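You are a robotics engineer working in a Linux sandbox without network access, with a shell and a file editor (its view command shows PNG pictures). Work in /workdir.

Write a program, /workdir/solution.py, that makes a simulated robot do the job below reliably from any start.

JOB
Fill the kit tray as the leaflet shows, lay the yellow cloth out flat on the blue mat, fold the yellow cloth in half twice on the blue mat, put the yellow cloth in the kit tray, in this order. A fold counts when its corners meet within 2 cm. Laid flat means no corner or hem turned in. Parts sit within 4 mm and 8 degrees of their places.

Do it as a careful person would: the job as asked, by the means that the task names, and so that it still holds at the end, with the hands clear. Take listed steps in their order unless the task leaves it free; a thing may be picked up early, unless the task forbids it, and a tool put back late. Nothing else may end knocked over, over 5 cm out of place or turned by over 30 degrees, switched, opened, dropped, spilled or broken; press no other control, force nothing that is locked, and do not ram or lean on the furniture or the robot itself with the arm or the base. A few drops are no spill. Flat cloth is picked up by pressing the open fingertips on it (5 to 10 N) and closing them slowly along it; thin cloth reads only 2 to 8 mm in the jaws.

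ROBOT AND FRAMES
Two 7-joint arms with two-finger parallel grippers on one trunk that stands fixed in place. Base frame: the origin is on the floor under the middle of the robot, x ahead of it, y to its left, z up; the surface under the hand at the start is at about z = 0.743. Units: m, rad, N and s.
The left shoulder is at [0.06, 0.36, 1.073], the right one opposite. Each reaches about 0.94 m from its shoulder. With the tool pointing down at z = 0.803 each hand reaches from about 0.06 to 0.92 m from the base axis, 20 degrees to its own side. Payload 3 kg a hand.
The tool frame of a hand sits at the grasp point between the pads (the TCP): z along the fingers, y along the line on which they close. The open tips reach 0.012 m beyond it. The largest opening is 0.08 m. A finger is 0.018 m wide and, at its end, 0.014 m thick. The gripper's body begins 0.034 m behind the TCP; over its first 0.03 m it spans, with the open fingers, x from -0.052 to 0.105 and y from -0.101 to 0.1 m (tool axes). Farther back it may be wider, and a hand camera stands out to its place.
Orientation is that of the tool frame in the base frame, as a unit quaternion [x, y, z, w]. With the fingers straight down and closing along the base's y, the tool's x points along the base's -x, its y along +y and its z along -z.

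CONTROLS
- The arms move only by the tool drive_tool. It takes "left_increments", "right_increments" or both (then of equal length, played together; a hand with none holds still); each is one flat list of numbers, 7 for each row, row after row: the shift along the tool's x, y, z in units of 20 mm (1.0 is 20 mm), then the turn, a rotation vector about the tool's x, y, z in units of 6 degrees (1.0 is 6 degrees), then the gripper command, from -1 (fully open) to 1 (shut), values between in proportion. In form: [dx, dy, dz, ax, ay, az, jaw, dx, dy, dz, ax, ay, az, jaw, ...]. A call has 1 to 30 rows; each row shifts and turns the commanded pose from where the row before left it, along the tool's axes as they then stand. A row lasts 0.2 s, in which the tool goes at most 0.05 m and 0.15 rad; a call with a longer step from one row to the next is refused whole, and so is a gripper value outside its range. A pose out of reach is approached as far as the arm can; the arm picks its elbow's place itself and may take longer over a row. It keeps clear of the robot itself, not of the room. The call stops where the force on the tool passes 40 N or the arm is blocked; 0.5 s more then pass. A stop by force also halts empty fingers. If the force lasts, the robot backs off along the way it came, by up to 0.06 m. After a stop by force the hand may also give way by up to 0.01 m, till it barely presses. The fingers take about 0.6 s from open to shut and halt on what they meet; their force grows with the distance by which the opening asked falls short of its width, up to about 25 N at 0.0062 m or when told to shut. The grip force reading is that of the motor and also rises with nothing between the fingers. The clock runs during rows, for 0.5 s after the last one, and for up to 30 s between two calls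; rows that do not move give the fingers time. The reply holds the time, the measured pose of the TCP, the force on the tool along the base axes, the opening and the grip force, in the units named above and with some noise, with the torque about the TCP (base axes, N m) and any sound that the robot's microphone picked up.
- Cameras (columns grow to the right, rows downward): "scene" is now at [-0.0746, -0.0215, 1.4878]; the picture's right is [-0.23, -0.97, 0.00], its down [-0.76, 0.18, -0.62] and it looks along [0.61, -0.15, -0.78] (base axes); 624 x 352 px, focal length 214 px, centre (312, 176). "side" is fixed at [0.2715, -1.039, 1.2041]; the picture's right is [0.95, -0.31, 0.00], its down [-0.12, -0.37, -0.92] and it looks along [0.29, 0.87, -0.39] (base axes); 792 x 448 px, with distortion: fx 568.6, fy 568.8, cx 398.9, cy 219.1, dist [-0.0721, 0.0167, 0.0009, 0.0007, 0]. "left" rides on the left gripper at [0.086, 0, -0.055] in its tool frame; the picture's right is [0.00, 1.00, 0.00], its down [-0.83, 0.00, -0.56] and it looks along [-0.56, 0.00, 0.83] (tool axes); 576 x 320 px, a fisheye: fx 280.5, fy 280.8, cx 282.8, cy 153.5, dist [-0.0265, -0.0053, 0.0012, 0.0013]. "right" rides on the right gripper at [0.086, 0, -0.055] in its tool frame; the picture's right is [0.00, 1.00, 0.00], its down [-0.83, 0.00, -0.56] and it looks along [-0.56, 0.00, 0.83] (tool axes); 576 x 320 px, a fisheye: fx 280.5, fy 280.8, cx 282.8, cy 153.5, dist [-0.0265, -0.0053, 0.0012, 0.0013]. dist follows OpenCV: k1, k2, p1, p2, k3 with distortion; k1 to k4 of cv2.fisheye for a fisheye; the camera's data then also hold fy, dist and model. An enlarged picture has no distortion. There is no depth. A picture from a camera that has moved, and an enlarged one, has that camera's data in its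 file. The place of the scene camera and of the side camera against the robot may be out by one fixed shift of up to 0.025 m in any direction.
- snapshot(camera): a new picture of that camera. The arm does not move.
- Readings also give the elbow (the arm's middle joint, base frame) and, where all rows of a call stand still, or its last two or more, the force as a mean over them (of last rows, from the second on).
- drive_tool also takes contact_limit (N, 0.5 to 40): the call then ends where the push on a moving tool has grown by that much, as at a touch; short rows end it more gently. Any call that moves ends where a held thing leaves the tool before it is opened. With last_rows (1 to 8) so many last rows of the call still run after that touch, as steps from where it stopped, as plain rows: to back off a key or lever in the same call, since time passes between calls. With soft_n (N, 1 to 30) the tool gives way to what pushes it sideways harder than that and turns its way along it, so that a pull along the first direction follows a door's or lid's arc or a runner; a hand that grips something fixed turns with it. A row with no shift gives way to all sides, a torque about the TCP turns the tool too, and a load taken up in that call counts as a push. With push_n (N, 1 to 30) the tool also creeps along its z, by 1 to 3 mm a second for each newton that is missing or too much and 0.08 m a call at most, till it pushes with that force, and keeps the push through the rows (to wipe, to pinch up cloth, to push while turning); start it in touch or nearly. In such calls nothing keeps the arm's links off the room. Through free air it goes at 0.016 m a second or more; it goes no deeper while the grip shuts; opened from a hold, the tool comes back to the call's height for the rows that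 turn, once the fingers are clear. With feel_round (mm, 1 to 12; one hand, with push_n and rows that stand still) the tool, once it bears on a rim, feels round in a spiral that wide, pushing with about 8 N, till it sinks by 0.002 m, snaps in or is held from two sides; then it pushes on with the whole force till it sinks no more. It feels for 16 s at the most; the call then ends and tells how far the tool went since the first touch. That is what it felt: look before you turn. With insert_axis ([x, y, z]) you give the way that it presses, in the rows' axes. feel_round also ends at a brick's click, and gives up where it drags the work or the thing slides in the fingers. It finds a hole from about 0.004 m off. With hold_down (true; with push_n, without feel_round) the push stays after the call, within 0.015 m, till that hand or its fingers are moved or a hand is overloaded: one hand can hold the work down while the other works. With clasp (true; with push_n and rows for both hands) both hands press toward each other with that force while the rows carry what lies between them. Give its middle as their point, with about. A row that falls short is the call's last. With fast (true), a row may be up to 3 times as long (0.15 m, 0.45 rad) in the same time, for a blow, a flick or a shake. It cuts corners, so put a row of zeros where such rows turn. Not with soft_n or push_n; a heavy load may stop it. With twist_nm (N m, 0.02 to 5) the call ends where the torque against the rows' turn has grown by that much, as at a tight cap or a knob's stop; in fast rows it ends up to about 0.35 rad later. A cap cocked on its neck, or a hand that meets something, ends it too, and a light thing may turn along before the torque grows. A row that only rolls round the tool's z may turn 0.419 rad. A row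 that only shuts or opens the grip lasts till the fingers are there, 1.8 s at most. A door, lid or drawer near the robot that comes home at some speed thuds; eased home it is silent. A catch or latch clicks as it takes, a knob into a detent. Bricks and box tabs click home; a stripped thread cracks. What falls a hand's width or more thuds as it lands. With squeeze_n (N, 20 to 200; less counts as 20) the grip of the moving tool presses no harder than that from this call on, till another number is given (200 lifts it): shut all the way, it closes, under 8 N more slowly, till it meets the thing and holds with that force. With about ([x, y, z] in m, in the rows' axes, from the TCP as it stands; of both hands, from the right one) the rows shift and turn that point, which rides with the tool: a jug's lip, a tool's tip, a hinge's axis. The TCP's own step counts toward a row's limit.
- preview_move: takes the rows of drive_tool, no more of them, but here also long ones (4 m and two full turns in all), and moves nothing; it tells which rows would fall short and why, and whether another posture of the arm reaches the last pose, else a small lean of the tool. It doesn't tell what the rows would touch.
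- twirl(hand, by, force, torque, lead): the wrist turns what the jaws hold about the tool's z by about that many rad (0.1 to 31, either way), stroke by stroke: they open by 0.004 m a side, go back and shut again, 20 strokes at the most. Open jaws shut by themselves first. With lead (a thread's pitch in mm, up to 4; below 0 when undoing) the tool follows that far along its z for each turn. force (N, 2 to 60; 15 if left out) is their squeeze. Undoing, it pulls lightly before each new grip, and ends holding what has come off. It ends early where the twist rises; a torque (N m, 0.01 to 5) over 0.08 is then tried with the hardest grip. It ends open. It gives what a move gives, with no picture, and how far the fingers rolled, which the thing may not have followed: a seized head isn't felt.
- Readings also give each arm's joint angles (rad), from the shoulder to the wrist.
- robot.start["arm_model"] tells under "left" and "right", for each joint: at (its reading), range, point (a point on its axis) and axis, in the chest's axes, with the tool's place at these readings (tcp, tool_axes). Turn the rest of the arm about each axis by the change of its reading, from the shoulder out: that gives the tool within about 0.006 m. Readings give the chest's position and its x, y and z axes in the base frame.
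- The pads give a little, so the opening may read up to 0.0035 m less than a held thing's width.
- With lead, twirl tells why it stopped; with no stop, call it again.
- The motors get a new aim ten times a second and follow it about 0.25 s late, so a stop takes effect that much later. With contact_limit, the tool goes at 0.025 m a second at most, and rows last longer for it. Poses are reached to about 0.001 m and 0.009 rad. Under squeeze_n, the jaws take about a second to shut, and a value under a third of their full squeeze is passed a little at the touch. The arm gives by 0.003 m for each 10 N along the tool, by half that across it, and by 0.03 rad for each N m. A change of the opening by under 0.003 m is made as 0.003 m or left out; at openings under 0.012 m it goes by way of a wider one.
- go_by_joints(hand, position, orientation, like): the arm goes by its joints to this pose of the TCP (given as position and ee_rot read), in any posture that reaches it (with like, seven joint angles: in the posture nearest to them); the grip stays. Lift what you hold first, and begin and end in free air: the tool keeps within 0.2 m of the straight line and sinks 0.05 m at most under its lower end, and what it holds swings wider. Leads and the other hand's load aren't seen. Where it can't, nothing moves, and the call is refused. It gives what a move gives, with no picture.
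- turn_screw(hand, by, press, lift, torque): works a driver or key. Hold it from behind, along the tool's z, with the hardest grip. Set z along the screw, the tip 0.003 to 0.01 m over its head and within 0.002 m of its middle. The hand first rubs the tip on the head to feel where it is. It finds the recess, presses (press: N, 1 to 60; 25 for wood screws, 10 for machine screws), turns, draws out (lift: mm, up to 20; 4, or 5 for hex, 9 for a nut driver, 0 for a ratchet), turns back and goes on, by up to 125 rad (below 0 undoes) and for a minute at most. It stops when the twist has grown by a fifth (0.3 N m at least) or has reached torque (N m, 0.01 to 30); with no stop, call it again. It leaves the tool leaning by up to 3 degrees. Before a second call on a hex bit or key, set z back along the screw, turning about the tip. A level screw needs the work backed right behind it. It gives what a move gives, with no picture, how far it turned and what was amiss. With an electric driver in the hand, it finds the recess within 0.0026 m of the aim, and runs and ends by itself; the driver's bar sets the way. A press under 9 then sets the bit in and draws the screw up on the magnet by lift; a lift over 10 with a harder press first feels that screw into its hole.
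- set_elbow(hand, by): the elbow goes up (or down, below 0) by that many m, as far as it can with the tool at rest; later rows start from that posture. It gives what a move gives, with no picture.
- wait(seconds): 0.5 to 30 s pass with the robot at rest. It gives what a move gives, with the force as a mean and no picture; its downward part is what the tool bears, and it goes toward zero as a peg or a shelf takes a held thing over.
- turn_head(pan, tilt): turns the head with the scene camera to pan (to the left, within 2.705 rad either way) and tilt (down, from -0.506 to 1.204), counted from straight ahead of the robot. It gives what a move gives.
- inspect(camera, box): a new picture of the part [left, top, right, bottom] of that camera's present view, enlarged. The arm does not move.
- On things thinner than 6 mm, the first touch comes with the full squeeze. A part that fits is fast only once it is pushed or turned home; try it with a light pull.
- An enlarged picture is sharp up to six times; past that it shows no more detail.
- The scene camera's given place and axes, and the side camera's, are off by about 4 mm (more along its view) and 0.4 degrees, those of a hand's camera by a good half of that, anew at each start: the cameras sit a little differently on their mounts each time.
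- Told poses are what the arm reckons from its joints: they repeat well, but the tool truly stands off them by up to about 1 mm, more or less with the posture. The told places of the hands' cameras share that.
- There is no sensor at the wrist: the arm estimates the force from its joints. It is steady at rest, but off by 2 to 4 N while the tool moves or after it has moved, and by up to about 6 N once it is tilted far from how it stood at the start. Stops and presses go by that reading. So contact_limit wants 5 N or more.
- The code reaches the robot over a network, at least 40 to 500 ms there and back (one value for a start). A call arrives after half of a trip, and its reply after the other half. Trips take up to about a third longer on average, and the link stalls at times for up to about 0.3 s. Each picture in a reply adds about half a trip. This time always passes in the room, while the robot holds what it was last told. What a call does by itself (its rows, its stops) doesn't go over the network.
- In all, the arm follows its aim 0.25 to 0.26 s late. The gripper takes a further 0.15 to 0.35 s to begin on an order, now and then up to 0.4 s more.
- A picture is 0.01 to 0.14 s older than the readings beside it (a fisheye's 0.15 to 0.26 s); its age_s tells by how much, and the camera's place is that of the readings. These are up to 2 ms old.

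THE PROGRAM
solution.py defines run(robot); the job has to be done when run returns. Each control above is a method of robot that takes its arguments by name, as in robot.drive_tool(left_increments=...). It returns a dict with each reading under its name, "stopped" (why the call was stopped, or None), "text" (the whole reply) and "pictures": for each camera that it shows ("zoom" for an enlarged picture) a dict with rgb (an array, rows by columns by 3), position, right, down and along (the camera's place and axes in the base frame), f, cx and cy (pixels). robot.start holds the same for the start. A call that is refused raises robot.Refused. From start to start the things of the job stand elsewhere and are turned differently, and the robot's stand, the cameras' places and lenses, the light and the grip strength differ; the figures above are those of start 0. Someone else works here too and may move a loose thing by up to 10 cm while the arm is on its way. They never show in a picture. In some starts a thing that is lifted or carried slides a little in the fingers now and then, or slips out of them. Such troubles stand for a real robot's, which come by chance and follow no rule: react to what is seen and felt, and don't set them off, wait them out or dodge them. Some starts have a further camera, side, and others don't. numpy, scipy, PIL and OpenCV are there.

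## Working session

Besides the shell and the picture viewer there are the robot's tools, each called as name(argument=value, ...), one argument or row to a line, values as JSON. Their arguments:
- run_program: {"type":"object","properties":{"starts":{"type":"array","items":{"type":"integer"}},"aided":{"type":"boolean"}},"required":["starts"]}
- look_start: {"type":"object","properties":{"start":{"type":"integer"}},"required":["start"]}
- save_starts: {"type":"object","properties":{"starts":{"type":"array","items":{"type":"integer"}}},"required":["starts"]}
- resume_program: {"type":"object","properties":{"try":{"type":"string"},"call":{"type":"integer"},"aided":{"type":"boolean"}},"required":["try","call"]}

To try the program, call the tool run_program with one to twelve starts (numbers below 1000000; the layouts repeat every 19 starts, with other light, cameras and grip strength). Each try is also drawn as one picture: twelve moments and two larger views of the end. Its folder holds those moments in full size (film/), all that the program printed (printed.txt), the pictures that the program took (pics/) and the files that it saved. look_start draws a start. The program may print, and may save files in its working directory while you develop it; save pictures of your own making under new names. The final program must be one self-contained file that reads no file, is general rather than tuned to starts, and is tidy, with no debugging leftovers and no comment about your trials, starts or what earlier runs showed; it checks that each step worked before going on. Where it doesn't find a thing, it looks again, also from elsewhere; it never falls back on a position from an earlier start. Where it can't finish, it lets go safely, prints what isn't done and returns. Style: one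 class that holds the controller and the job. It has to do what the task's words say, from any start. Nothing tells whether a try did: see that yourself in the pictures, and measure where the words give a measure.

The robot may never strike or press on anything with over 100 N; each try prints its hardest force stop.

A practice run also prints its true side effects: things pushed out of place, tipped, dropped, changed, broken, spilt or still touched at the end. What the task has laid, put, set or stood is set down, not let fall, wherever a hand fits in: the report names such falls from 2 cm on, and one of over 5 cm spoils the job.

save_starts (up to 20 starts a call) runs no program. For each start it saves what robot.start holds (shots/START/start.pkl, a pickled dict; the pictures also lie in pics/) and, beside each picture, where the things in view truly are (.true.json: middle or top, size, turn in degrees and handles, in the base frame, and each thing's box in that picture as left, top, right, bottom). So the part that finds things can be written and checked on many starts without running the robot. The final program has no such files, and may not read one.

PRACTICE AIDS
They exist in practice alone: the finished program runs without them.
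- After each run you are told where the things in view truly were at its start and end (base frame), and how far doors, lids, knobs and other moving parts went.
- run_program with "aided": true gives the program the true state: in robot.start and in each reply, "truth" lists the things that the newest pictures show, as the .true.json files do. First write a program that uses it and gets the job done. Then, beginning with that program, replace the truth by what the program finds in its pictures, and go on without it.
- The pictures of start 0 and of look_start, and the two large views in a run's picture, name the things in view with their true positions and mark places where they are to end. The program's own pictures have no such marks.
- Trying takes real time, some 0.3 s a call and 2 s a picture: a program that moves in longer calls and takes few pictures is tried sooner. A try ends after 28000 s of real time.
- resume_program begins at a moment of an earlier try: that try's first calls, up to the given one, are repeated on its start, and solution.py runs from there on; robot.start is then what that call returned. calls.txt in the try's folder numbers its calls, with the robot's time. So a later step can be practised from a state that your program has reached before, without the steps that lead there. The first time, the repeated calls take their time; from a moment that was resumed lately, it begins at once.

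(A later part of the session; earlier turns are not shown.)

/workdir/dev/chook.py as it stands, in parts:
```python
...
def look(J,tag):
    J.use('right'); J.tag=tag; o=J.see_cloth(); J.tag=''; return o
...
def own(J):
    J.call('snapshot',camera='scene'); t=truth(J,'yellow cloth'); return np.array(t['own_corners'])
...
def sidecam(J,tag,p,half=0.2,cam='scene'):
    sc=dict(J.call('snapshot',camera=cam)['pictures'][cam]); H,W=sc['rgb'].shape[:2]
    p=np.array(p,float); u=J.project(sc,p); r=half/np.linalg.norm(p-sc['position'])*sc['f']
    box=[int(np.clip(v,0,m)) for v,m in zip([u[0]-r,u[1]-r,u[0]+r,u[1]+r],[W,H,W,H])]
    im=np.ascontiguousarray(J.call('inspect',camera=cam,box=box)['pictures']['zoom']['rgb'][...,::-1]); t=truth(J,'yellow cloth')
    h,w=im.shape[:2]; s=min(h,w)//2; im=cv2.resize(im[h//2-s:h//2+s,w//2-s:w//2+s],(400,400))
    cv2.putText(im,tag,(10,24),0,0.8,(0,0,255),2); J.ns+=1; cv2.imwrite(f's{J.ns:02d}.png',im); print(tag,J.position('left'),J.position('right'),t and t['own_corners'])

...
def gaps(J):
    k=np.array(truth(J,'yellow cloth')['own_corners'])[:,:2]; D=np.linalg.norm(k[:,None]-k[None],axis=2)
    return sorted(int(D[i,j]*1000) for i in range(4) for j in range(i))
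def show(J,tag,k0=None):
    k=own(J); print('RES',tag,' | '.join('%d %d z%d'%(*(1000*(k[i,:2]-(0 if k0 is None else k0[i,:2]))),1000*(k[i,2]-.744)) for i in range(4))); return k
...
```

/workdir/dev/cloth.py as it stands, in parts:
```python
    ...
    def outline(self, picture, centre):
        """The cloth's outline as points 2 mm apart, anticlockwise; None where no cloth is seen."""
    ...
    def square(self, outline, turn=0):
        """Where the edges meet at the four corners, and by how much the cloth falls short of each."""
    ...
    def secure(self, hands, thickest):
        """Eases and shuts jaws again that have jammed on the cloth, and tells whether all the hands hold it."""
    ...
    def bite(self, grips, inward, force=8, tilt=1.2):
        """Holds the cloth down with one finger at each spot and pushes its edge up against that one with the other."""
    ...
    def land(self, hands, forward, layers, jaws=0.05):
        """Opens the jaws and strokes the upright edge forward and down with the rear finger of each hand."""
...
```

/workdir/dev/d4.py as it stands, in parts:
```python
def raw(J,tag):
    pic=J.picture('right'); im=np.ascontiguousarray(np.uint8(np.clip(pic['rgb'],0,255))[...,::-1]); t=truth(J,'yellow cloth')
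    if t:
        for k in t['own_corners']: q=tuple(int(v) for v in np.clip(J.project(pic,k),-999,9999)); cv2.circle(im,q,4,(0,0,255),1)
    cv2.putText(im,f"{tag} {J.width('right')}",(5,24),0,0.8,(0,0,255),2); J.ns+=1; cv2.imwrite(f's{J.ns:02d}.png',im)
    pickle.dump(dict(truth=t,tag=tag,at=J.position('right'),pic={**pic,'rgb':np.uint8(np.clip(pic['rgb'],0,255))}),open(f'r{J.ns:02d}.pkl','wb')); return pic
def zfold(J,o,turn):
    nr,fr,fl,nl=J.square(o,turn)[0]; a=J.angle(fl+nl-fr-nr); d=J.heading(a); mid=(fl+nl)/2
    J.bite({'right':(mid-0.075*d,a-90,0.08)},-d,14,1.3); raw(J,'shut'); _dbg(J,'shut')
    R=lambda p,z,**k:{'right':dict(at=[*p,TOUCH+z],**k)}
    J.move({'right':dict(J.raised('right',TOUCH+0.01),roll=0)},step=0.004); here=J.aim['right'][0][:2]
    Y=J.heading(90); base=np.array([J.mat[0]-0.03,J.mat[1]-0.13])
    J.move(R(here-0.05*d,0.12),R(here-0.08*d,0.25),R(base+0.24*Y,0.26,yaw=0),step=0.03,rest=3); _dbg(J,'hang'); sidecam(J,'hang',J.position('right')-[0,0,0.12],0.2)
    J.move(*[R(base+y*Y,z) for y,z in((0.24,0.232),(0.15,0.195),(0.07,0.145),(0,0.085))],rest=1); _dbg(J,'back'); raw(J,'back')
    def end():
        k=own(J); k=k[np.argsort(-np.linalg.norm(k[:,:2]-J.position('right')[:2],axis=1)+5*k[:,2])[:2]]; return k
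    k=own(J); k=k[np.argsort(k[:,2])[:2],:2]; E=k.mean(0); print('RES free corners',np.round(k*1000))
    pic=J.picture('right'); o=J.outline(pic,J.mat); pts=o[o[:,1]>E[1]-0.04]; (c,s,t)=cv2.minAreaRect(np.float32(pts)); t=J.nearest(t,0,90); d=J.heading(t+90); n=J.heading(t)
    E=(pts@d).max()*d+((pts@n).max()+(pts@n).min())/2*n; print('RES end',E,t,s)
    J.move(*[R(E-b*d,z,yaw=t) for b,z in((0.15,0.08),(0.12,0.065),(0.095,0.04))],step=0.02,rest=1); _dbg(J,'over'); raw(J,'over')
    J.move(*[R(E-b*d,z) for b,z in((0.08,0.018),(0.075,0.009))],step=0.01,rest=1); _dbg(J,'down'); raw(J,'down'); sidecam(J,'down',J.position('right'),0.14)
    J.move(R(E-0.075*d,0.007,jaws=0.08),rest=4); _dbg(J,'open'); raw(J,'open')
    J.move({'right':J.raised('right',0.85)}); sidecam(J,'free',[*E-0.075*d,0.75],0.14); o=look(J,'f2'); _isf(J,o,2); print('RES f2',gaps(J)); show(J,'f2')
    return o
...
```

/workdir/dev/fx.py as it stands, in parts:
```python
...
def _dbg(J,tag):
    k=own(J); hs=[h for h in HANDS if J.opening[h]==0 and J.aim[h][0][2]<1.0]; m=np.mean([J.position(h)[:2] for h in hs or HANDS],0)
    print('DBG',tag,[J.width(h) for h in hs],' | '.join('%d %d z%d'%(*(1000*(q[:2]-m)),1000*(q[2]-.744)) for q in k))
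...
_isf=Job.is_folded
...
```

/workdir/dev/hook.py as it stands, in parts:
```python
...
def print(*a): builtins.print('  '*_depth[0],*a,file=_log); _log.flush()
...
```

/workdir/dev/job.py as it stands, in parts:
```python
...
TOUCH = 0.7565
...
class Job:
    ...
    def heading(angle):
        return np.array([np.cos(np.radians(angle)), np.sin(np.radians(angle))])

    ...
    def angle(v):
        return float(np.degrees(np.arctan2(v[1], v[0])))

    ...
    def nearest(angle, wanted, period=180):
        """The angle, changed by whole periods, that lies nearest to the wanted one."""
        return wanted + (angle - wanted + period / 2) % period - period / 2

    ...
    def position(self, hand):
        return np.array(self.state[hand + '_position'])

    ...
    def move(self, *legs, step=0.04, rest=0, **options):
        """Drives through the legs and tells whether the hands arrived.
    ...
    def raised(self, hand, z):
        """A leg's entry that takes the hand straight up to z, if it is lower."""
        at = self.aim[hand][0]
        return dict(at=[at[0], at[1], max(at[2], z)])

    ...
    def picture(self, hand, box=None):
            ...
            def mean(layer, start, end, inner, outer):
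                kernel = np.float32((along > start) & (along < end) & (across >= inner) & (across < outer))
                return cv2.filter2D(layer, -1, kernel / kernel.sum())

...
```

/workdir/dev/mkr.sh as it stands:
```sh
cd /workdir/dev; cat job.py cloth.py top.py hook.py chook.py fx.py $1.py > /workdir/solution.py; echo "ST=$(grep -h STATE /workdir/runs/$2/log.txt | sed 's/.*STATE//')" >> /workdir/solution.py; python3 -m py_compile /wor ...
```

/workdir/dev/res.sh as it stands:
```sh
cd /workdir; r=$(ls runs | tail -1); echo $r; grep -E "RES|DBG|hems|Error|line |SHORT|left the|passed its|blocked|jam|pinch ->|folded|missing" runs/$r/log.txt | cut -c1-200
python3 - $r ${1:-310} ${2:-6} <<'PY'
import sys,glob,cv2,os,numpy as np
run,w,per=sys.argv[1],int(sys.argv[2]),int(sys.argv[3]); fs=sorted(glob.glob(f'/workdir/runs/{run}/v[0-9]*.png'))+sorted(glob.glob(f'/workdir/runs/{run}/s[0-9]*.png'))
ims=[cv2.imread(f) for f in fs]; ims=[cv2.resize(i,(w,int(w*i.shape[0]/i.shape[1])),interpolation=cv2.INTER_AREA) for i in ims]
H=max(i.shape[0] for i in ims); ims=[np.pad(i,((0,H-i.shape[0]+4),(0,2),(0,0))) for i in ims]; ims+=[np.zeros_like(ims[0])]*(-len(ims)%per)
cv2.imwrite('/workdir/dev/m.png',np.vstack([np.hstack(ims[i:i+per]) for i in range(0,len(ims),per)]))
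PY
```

View /workdir/dev/m.png

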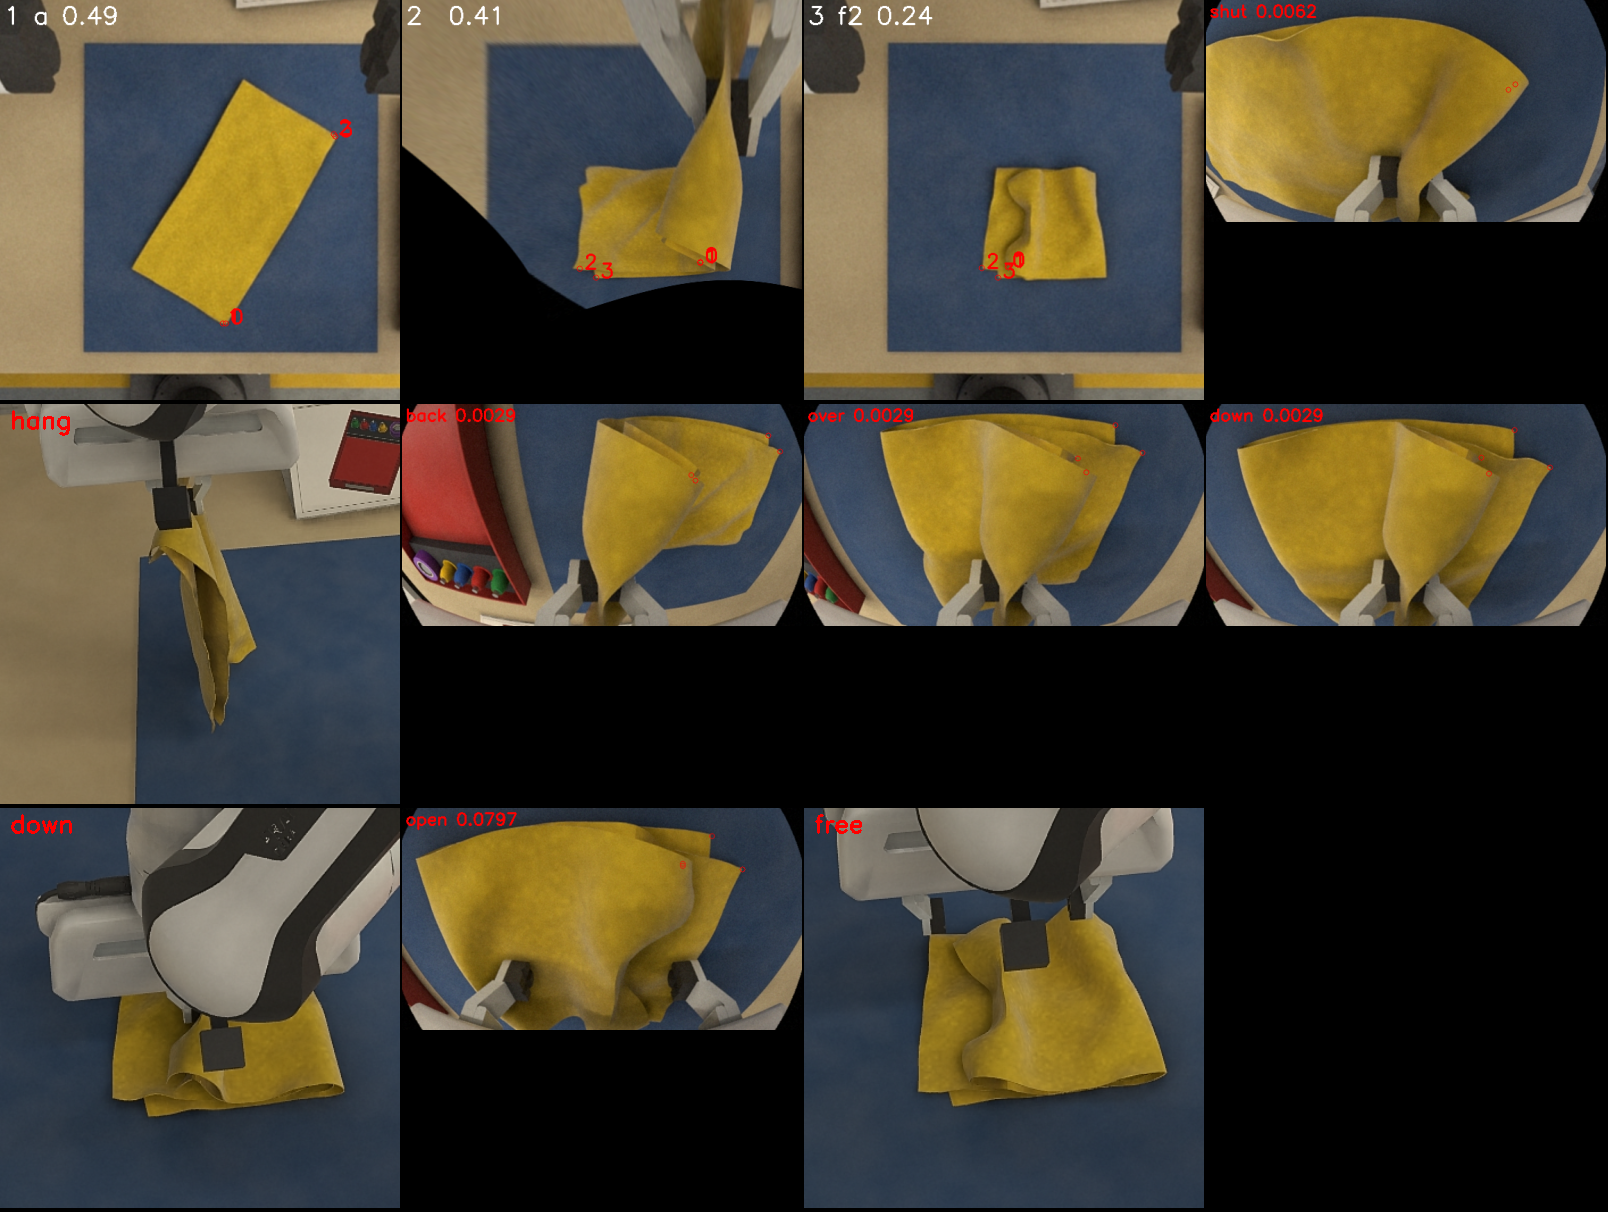

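```bash
cd /workdir; awk '/def unpinch/,/def pinch_edge/' dev/cloth_old4.py; awk '/folding and stowing/,/def in_tray/' dev/cloth_old4.py; grep -n "ARC\|FOLD\|BITE" dev/job_old4.py; for r in $(ls runs | awk -F_ '$1>=55 && $1<=77'); do echo "$r: $(grep -hE 'RES f[12]|RES F[12]|RES fold' runs/$r/log.txt | cut -c1-60 | tr '\n' ' ')"; done
```

```text
    def unpinch(self):
        """Presses the pleat between the jaws down and draws it flat again."""
        self.move({'right': dict(at=[*self.aim['right'][0][:2], TOUCH + 0.005])}, step=0.01)
        self.move({'right': {}, 'rows': 5}, {'right': dict(jaws=0.08), 'rows': 8}, rest=5, push_n=5)
        self.move({'right': self.raised('right', 0.85)}, step=0.02)

    def stow(self, outline):
        """Pinches all four layers at their open end and lays the folded cloth in the free part of the tray."""
        near_right, far_right, far_left, near_left = points = self.square(outline)[0]
        ahead = self.unit(far_right + far_left - near_right - near_left)
        spot = near_right + 0.033 * ahead + 0.064 * self.heading(self.angle(ahead) + 90)
        if not self.touch({'right': (spot, self.angle(ahead))}, 0.08):
            return
        self.move({'right': {}, 'rows': 6}, {'right': dict(jaws=0.0), 'rows': 8}, rest=10, push_n=14)
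        self.move({'right': self.raised('right', 0.81)}, step=0.01, rest=1)
        self.debug('lifted')
        along = self.heading(self.tray_turn)
        place = self.tray + (CLOTH_PLACE - 0.042) * along - 0.011 * self.heading(self.tray_turn + 90)
        legs = [{'right': dict(at=[*place + x * along, z], yaw=self.tray_turn)} for x, z in INTO_TRAY]
        self.move({'right': self.raised('right', INTO_TRAY[0][1])}, dict(legs[0], step=0.025), step=0.015, rest=2)
        self.debug('hang')
        self.move(*legs[1:], step=0.012)
        self.debug('down')
        self.unpinch()

    def pack_cloth(self):
        for _ in range(6):
            self.lay_flat()
            if self.fold(1) and self.fold(2) and self.stow():
                return
        raise LookupError('the cloth did not stay folded')
    # ------------------------------------------------------------------ folding and stowing

    def is_folded(self, outline, folds):
        """Whether the outline is that of the cloth after so many folds with corners that meet."""
        if folds == 0:
            return self.is_flat(outline)
        width, length = sorted(cv2.minAreaRect(np.float32(outline))[1])
        full = self.share(outline) * SIDE ** 2 / (width * length)
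        print('folded', folds, round(width, 4), round(length, 4), round(full, 3), np.round(self.square(outline)[1] * 1000), np.round(self.sides(self.square(outline)[0]) * 1000))
        return 0.135 < width < 0.162 and full > 0.88 and (0.275 < length < 0.312 if folds == 1 else length < 0.165)

    def fold_over(self, grips, targets, layers):
        """Takes the cloth by a hem at the grips, carries it over in an arc and lays it down at the targets."""
        forward = self.unit(sum(targets[hand] - grips[hand][0] for hand in grips))
        if not self.bite(grips, forward):
            return
        legs = [{hand: dict(at=[*spot + share * (targets[hand] - spot),
                                TOUCH + 0.004 * layers + rise * np.linalg.norm(targets[hand] - spot)], roll=0)
                 for hand, (spot, _) in grips.items()} for share, rise in ARC]
        if self.move(*legs, step=0.02, rest=1) and self.holds_cloth(*grips):
            self.land(forward, THICKNESS[layers])

    def first_fold(self, outline):
        """Lays the far hem on the near one with both hands."""
        near_right, far_right, far_left, near_left = self.square(outline)[0]
        along, back = self.unit(far_left - far_right), self.unit(near_right + near_left - far_right - far_left)
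        right, left = far_right + 0.02 * along + BITE * back, far_left - 0.02 * along + BITE * back
        middle = (near_right + near_left) / 2 - HEM[1] * back
        apart = np.linalg.norm(left - right)
        half = self.unit(near_left - near_right) * np.clip(np.linalg.norm(near_left - near_right) - 0.038, apart, apart + 0.012) / 2
        self.fold_over(self.across(right, left), {'right': middle - half, 'left': middle + half}, 1)

    def second_fold(self, outline):
        """Lays the far end of the strip on the near one, with the right hand at its open side."""
        near_right, far_right, far_left, near_left = self.square(outline)[0]
        back = self.unit(near_right + near_left - far_right - far_left)
        along, ahead = self.unit(far_left - far_right), self.unit(near_left - near_right)
        grip, target = far_right + 0.026 * along + BITE * back, near_right + 0.015 * ahead - HEM[2] * back
        self.fold_over(self.across(grip, grip + 0.112 * along), {'right': target, 'left': target + 0.112 * ahead}, 2)

    def fold(self, number):
        for _ in range(3):
            outline = self.find_cloth()
            if self.is_folded(outline, number):
                return True
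            if not self.is_folded(outline, number - 1):
                return False
            (self.first_fold, self.second_fold)[number - 1](outline)
            self.put_down()
        return False

    def unpinch(self):
        """Presses the pleat between the jaws down and draws it flat again."""
        self.move({'right': dict(at=[*self.aim['right'][0][:2], TOUCH + 0.005])}, step=0.01)
        self.move({'right': {}, 'rows': 5}, {'right': dict(jaws=0.08), 'rows': 8}, rest=5, push_n=5)
        self.move({'right': self.raised('right', 0.85)}, step=0.02)

    def stow(self, outline):
        """Pinches all four layers at their open end and lays the folded cloth in the free part of the tray."""
        near_right, far_right, far_left, near_left = points = self.square(outline)[0]
        ahead = self.unit(far_right + far_left - near_right - near_left)
        spot = near_right + 0.033 * ahead + 0.064 * self.heading(self.angle(ahead) + 90)
        if not self.touch({'right': (spot, self.angle(ahead))}, 0.08):
            return
        self.move({'right': {}, 'rows': 6}, {'right': dict(jaws=0.0), 'rows': 8}, rest=10, push_n=14)
        self.move({'right': self.raised('right', 0.81)}, step=0.01, rest=1)
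        self.debug('lifted')
        along = self.heading(self.tray_turn)
        place = self.tray + (CLOTH_PLACE - 0.042) * along - 0.011 * self.heading(self.tray_turn + 90)
        legs = [{'right': dict(at=[*place + x * along, z], yaw=self.tray_turn)} for x, z in INTO_TRAY]
        self.move({'right': self.raised('right', INTO_TRAY[0][1])}, dict(legs[0], step=0.025), step=0.015, rest=2)
        self.debug('hang')
        self.move(*legs[1:], step=0.012)
        self.debug('down')
        self.unpinch()

    def pack_cloth(self):
        for _ in range(6):
            self.lay_flat()
            if self.fold(1) and self.fold(2) and self.stow():
                return
        raise LookupError('the cloth did not stay folded')
30:BITE, HEM, TILT = 0.039, {1: 0.04, 2: 0.032}, 1.2
33:ARC = ((0.09, 0.08), (0.25, 0.25), (0.5, 0.38), (0.8, 0.25), (0.96, 0.07), (1, 0.01))
055_start32:  RES F2 before -35 14 z0 | -33 23 z0 | 25 11 z0 | 25 13 z12 
056_start32: 
057_start32: 
058_start32: 
059_start32: 
060_start32: 
061_start32: 
062_start32: 
063_start32: 
064_start32: 
065_start32:  RES F2 before -35 14 z0 | -33 23 z0 | 25 11 z0 | 25 13 z12 
066_start32:  RES F2 before -35 14 z0 | -33 23 z0 | 38 10 z0 | 38 12 z12 
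067_start32:  RES F2 before -45 23 z0 | -43 32 z0 | 37 23 z0 | 37 25 z12 
068_start32:  RES F2 before -45 41 z0 | -43 50 z0 | 38 41 z0 | 38 43 z12 
069_start32: 
070_start32: 
071_start32:  RES F2 before -39 21 z0 | -37 30 z0 | 31 21 z0 | 31 23 z12 
072_start32:  RES F1 before -36 19 z0 | -42 -19 z6 | 40 -12 z0 | 37 7 z0  RES f1 False [9, 44] 23  RES F2 before -14 22 z0 | -47 -11 z10 | 22 11 z0 | 29 11 z8  RES f2 False [4, 28, 29, 29, 56, 56] 44 
073_start32:  RES F1 before -39 21 z7 | -36 -18 z0 | 39 19 z0 | 39 -19 z0  RES f1 True [13, 42] 17  RES F2 before -39 15 z0 | -3 31 z0 | 30 13 z0 | 31 0 z12  RES f2 True [8, 12, 12, 21, 24, 29] 38 
074_start32:  RES f1 True [5, 17] 27  RES f2 True [4, 10, 13, 74, 78, 81] 49 
075_start32:  RES f2 False [2, 2, 4, 45, 46, 46] 46 
076_start33: 
077_start32:  RES f1 T [3, 4] c 40  RES f2 F [37] c 60 
```

```bash
cd /workdir; python3 - <<'E'
s=open('dev/z.py').read()
a=s.index("    J.move(R(here-0.05*d"); b=s.index("    def end()")
s=s[:a]+'''    J.move(R(here-0.05*d,0.12),R(here-0.08*d,0.25),R(base+0.36*Y,0.26,yaw=0),step=0.03,rest=2); _dbg(J,'hang')
    J.move(*[R(base+y*Y,z) for y,z in((0.33,0.235),(0.25,0.185),(0.17,0.125),(0.08,0.08),(0,0.06))],rest=1); _dbg(J,'back'); raw(J,'back')
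'''+s[b:]
a=s.index("    J.move(*[R(E-b*d,z,yaw=t)"); b=s.index("    J.move({'right':J.raised('right',0.85)}); sidecam")
s=s[:a]+'''    J.move(*[R(E-b*d,z,yaw=t) for b,z in((0.15,0.075),(0.12,0.065),(0.095,0.04))],step=0.02,rest=1); _dbg(J,'over'); raw(J,'over')
    def pose(back,rise,roll,jaws,**k):
        c,s=np.cos(np.radians(roll)),np.sin(np.radians(roll)); off=jaws/2
        return dict(R(E-back*d+(off*c-0.012*s)*d,rise+off*s+0.012*(c-1)+0.012*s,roll=roll,jaws=jaws),**k)
    J.move(pose(0.08,0.018,10,0),pose(0.076,0.005,18,0),step=0.01,rest=1); _dbg(J,'down')
    J.move(pose(0.076,0.005,20,0.03,rows=3),pose(0.076,0.004,28,0.08,rows=4),rest=3); _dbg(J,'open'); raw(J,'open'); sidecam(J,'open',J.position('right'),0.14)
    J.move(pose(0.066,0.006,20,0.08),pose(0.05,0.012,10,0.08),pose(0.03,0.008,10,0.08),pose(0.025,0.004,10,0.08),step=0.005,rest=1); _dbg(J,'stroked'); raw(J,'stroked')
'''+s[b:].replace("J.raised('right',0.85)})","dict(J.raised('right',0.87),roll=0)})")
open('dev/z.py','w').write(s)
E
cp dev/z.py dev/d4.py; echo "def dev(J): restore(J,ST); zfold(J,look(J,'a'),60)" >> dev/d4.py; sh dev/mkr.sh d4 048_start32
```

```text
(no output)
```

resume_program(
  try="077_start32",
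  call=239,
  aided=true,
)

```text
start 32: the program ran to its end; ended at 544 s after 37 calls; force stops 0; side effects: none; picture: runs/099_start32/film.png
truly, at the start (base frame, m): green service fuse middle [0.515, 0.286, 0.765], turned -145.0 degrees; red service fuse middle [0.492, 0.34, 0.765], turned 35.0 degrees; blue service fuse middle [0.385, 0.276, 0.765], turned 121.0 degrees; yellow service fuse middle [0.453, 0.168, 0.765], turned 53.0 degrees; purple tape roll middle [0.441, 0.429, 0.749], turned -129.0 degrees; yellow cloth middle [0.649, 0.293, 0.757], its own corners [[0.666, 0.39, 0.741], [0.646, 0.3, 0.741], [0.603, 0.157, 0.741], [0.578, 0.321, 0.742]], 26% lying open; blue mat top [0.56, -0.07, 0.743], turned -90.0 degrees; kit tray top [0.49, -0.415, 0.744], turned -90.0 degrees; service kit leaflet middle [0.933, -0.275, 0.873], turned -84.0 degrees; kit tray middle [0.53, -0.415, 0.76], turned -90.0 degrees
truly, at the end (base frame, m): green service fuse middle [0.639, -0.328, 0.769], turned -118.0 degrees; red service fuse middle [0.639, -0.361, 0.769], turned 64.0 degrees; blue service fuse middle [0.64, -0.396, 0.769], turned 129.0 degrees; yellow service fuse middle [0.639, -0.429, 0.769], turned 70.0 degrees; purple tape roll middle [0.639, -0.486, 0.771], turned -102.0 degrees; yellow cloth middle [0.527, -0.057, 0.749], its own corners [[0.472, -0.022, 0.746], [0.484, -0.044, 0.745], [0.463, 0.0, 0.747], [0.458, -0.007, 0.744]], 24% lying open; blue mat top [0.56, -0.07, 0.743], turned -90.0 degrees; kit tray top [0.49, -0.415, 0.744], turned -90.0 degrees
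```

```bash
cd /workdir; sh dev/res.sh 400 4; grep "~" runs/$(ls runs|tail -1)/log.txt | cut -c1-160
```

```text
099_start32
 pinch -> True [0.0031]
 DBG shut [0.0031] -66 -10 z0 | -62 -9 z0 | 148 -170 z0 | 146 -171 z2
 DBG hang [] -19 -107 z237 | -22 -107 z230 | -45 -118 z37 | -46 -124 z38
 DBG back [0.0031] -41 31 z38 | -45 33 z33 | -62 198 z5 | -67 191 z0
 RES free corners [[459.  -8.]
 RES end [0.53090691 0.00779275] 0.12147504091262817 (0.14572560787200928, 0.05196624994277954)
 DBG over [0.0031] -37 30 z16 | -45 32 z12 | -67 86 z5 | -72 79 z0
 DBG down [0.0031] -37 31 z1 | -39 26 z1 | -66 71 z6 | -71 64 z0
 DBG open [] -12 -240 z1 | -15 -245 z1 | -41 -202 z6 | -46 -209 z0
 DBG stroked [] -33 -250 z3 | -20 -274 z1 | -42 -230 z3 | -46 -237 z0
 folded 2 0.1501 0.1526 0.857 [ 1.  0. 36. 13.] [146. 165. 152. 137.]
 RES f2 [8, 20, 23, 25, 45, 48]
 RES f2 472 -22 z2 | 484 -44 z1 | 463 0 z3 | 458 -7 z0
 ~ 6 {'push_n': 14}  r[0.4887, -0.0335, 0.7564] F[-3.7, 0.7, 14.8] w0.0031
```

View /workdir/dev/m.png

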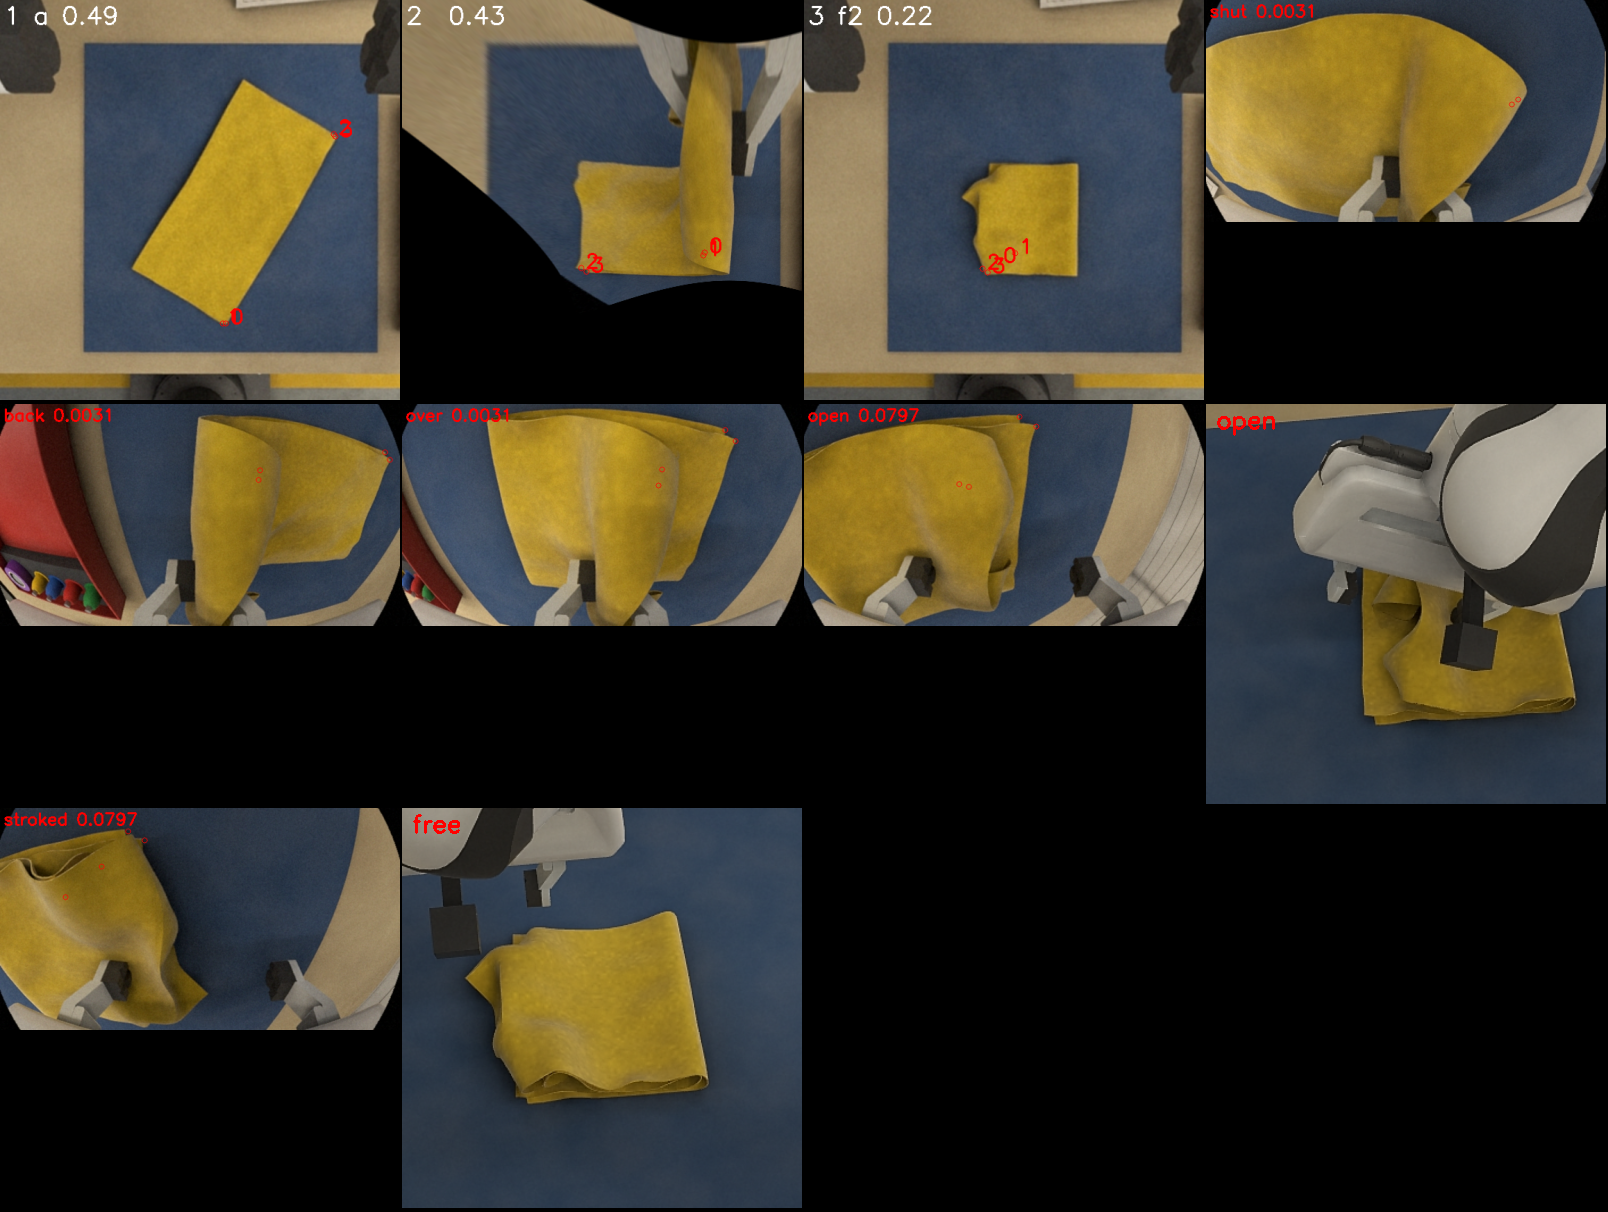

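```bash
cd /workdir; python3 - <<'E'
s=open('dev/z.py').read()
s=s[:s.index("def zfold")]+'''def zfold(J,o,turn,cells=2,over=0.015):
    nr,fr,fl,nl=J.square(o,turn)[0]; a=J.angle(fl+nl-fr-nr); d=J.heading(a); mid=(fl+nl)/2; D=cells*0.01875; L=0.3-D
    J.bite({'right':(mid-(D+0.0015)*d,a-90,min(D+0.0145,0.08))},-d,14,1.5); raw(J,'shut'); _dbg(J,'shut')
    R=lambda p,z,**k:{'right':dict(at=[*p,TOUCH+z],**k)}
    J.secure(['right'],0.0055); J.move({'right':dict(J.raised('right',TOUCH+0.01),roll=0)},step=0.004); here=J.aim['right'][0][:2]; _dbg(J,'lifted')
    Y=J.heading(90); base=np.array([J.mat[0]-0.03,J.mat[1]-0.15])
    J.move(R(here-0.06*d,0.14),R(here-0.1*d,L+0.02),R(base+0.38*Y,L+0.03,yaw=0),step=0.03,rest=2); _dbg(J,'hang')
    J.move(*[R(base+y*Y,z*L) for y,z in((0.35,1.04),(0.26,0.82),(0.18,0.56),(0.08,0.38),(0,0.33))],rest=1); _dbg(J,'back'); raw(J,'back')
    k=own(J); k=k[np.argsort(k[:,2])[:2],:2]; E=k.mean(0); print('RES free corners',np.round(k*1000).tolist())
    pic=J.picture('right'); o=J.outline(pic,J.mat); pts=o[o[:,1]>E[1]-0.04]; (c,s,t)=cv2.minAreaRect(np.float32(pts)); t=J.nearest(t,0,90); d=J.heading(t+90); n=J.heading(t)
    E=(pts@d).max()*d+((pts@n).max()+(pts@n).min())/2*n; print('RES end',E,t,s); top=0.15-D
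    J.move(*[R(E-(0.15-top*np.cos(np.radians(b)))*d,top*np.sin(np.radians(b))*0.95,yaw=t) for b in(110,80,50,30)],step=0.02,rest=1); _dbg(J,'over'); raw(J,'over')
    J.move(R(E-(D-over)*d,0.035),R(E-(D-over)*d,0.025),R(E-D*d,0.008),step=0.01,rest=1); _dbg(J,'down'); raw(J,'down')
    J.land(['right'],d,3); sidecam(J,'free',[*E-0.075*d,0.75],0.14); o=look(J,'f2'); _isf(J,o,2); print('RES f2',gaps(J)); show(J,'f2')
    return o
'''
open('dev/z.py','w').write(s)
E
cp dev/z.py dev/d4.py; echo "def dev(J): restore(J,ST); zfold(J,look(J,'a'),60)" >> dev/d4.py; sh dev/mkr.sh d4 048_start32
```

```text
(no output)
```

resume_program(
  try="077_start32",
  call=239,
  aided=true,
)

```text
start 32: the program ran to its end; ended at 544 s after 33 calls; force stops 0; side effects: none; picture: runs/100_start32/film.png
truly, at the start (base frame, m): green service fuse middle [0.515, 0.286, 0.765], turned -145.0 degrees; red service fuse middle [0.492, 0.34, 0.765], turned 35.0 degrees; blue service fuse middle [0.385, 0.276, 0.765], turned 121.0 degrees; yellow service fuse middle [0.453, 0.168, 0.765], turned 53.0 degrees; purple tape roll middle [0.441, 0.429, 0.749], turned -129.0 degrees; yellow cloth middle [0.649, 0.293, 0.757], its own corners [[0.666, 0.39, 0.741], [0.646, 0.3, 0.741], [0.603, 0.157, 0.741], [0.578, 0.321, 0.742]], 26% lying open; blue mat top [0.56, -0.07, 0.743], turned -90.0 degrees; kit tray top [0.49, -0.415, 0.744], turned -90.0 degrees; service kit leaflet middle [0.933, -0.275, 0.873], turned -84.0 degrees; kit tray middle [0.53, -0.415, 0.76], turned -90.0 degrees
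truly, at the end (base frame, m): green service fuse middle [0.639, -0.328, 0.769], turned -118.0 degrees; red service fuse middle [0.639, -0.361, 0.769], turned 64.0 degrees; blue service fuse middle [0.64, -0.396, 0.769], turned 129.0 degrees; yellow service fuse middle [0.639, -0.429, 0.769], turned 70.0 degrees; purple tape roll middle [0.639, -0.486, 0.771], turned -102.0 degrees; yellow cloth middle [0.545, -0.028, 0.751], its own corners [[0.473, 0.049, 0.744], [0.481, 0.045, 0.744], [0.471, 0.025, 0.746], [0.472, 0.008, 0.744]], 23% lying open; blue mat top [0.56, -0.07, 0.743], turned -90.0 degrees; kit tray top [0.49, -0.415, 0.744], turned -90.0 degrees
```

```bash
cd /workdir; sh dev/res.sh 400 4; grep "~" runs/$(ls runs|tail -1)/log.txt | cut -c1-160
```

```text
100_start32
 pinch -> True [0.0031]
 DBG shut [0.0031] -56 -28 z2 | -58 -22 z2 | 175 -187 z0 | 172 -188 z2
 DBG lifted [0.0029] -53 -33 z0 | -58 -23 z2 | 175 -185 z0 | 170 -185 z3
 DBG hang [] -16 -114 z262 | -12 -104 z260 | -2 -129 z19 | 1 -135 z27
 DBG back [0.0029] -47 31 z68 | -50 30 z68 | -45 233 z3 | -42 219 z0
 RES free corners [[484.0, 1.0], [481.0, 15.0]]
 RES end [0.54278201 0.03649498] 0.01631198637187481 (0.12200222909450531, 0.0671507865190506)
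 DBG over [0.0029] -40 28 z30 | -37 34 z24 | -68 28 z3 | -63 15 z0
 DBG down [0.0029] -46 37 z7 | -46 36 z6 | -73 20 z4 | -71 3 z0
 folded 2 0.1424 0.1572 0.848 [-0. -6. 13.  8.] [ 97. 144. 159. 154.]
 RES f2 [8, 17, 22, 24, 38, 41]
 RES f2 473 49 z0 | 481 45 z0 | 471 25 z2 | 472 8 z0
 ~ 6 {'push_n': 14}  r[0.4595, -0.0159, 0.7565] F[-3.5, 0.9, 16.3] w0.0031
 ~ 25 {'push_n': 5}  r[0.5428, 0.0552, 0.7576] F[-1.3, 0.2, 3.7] w0.0504
```

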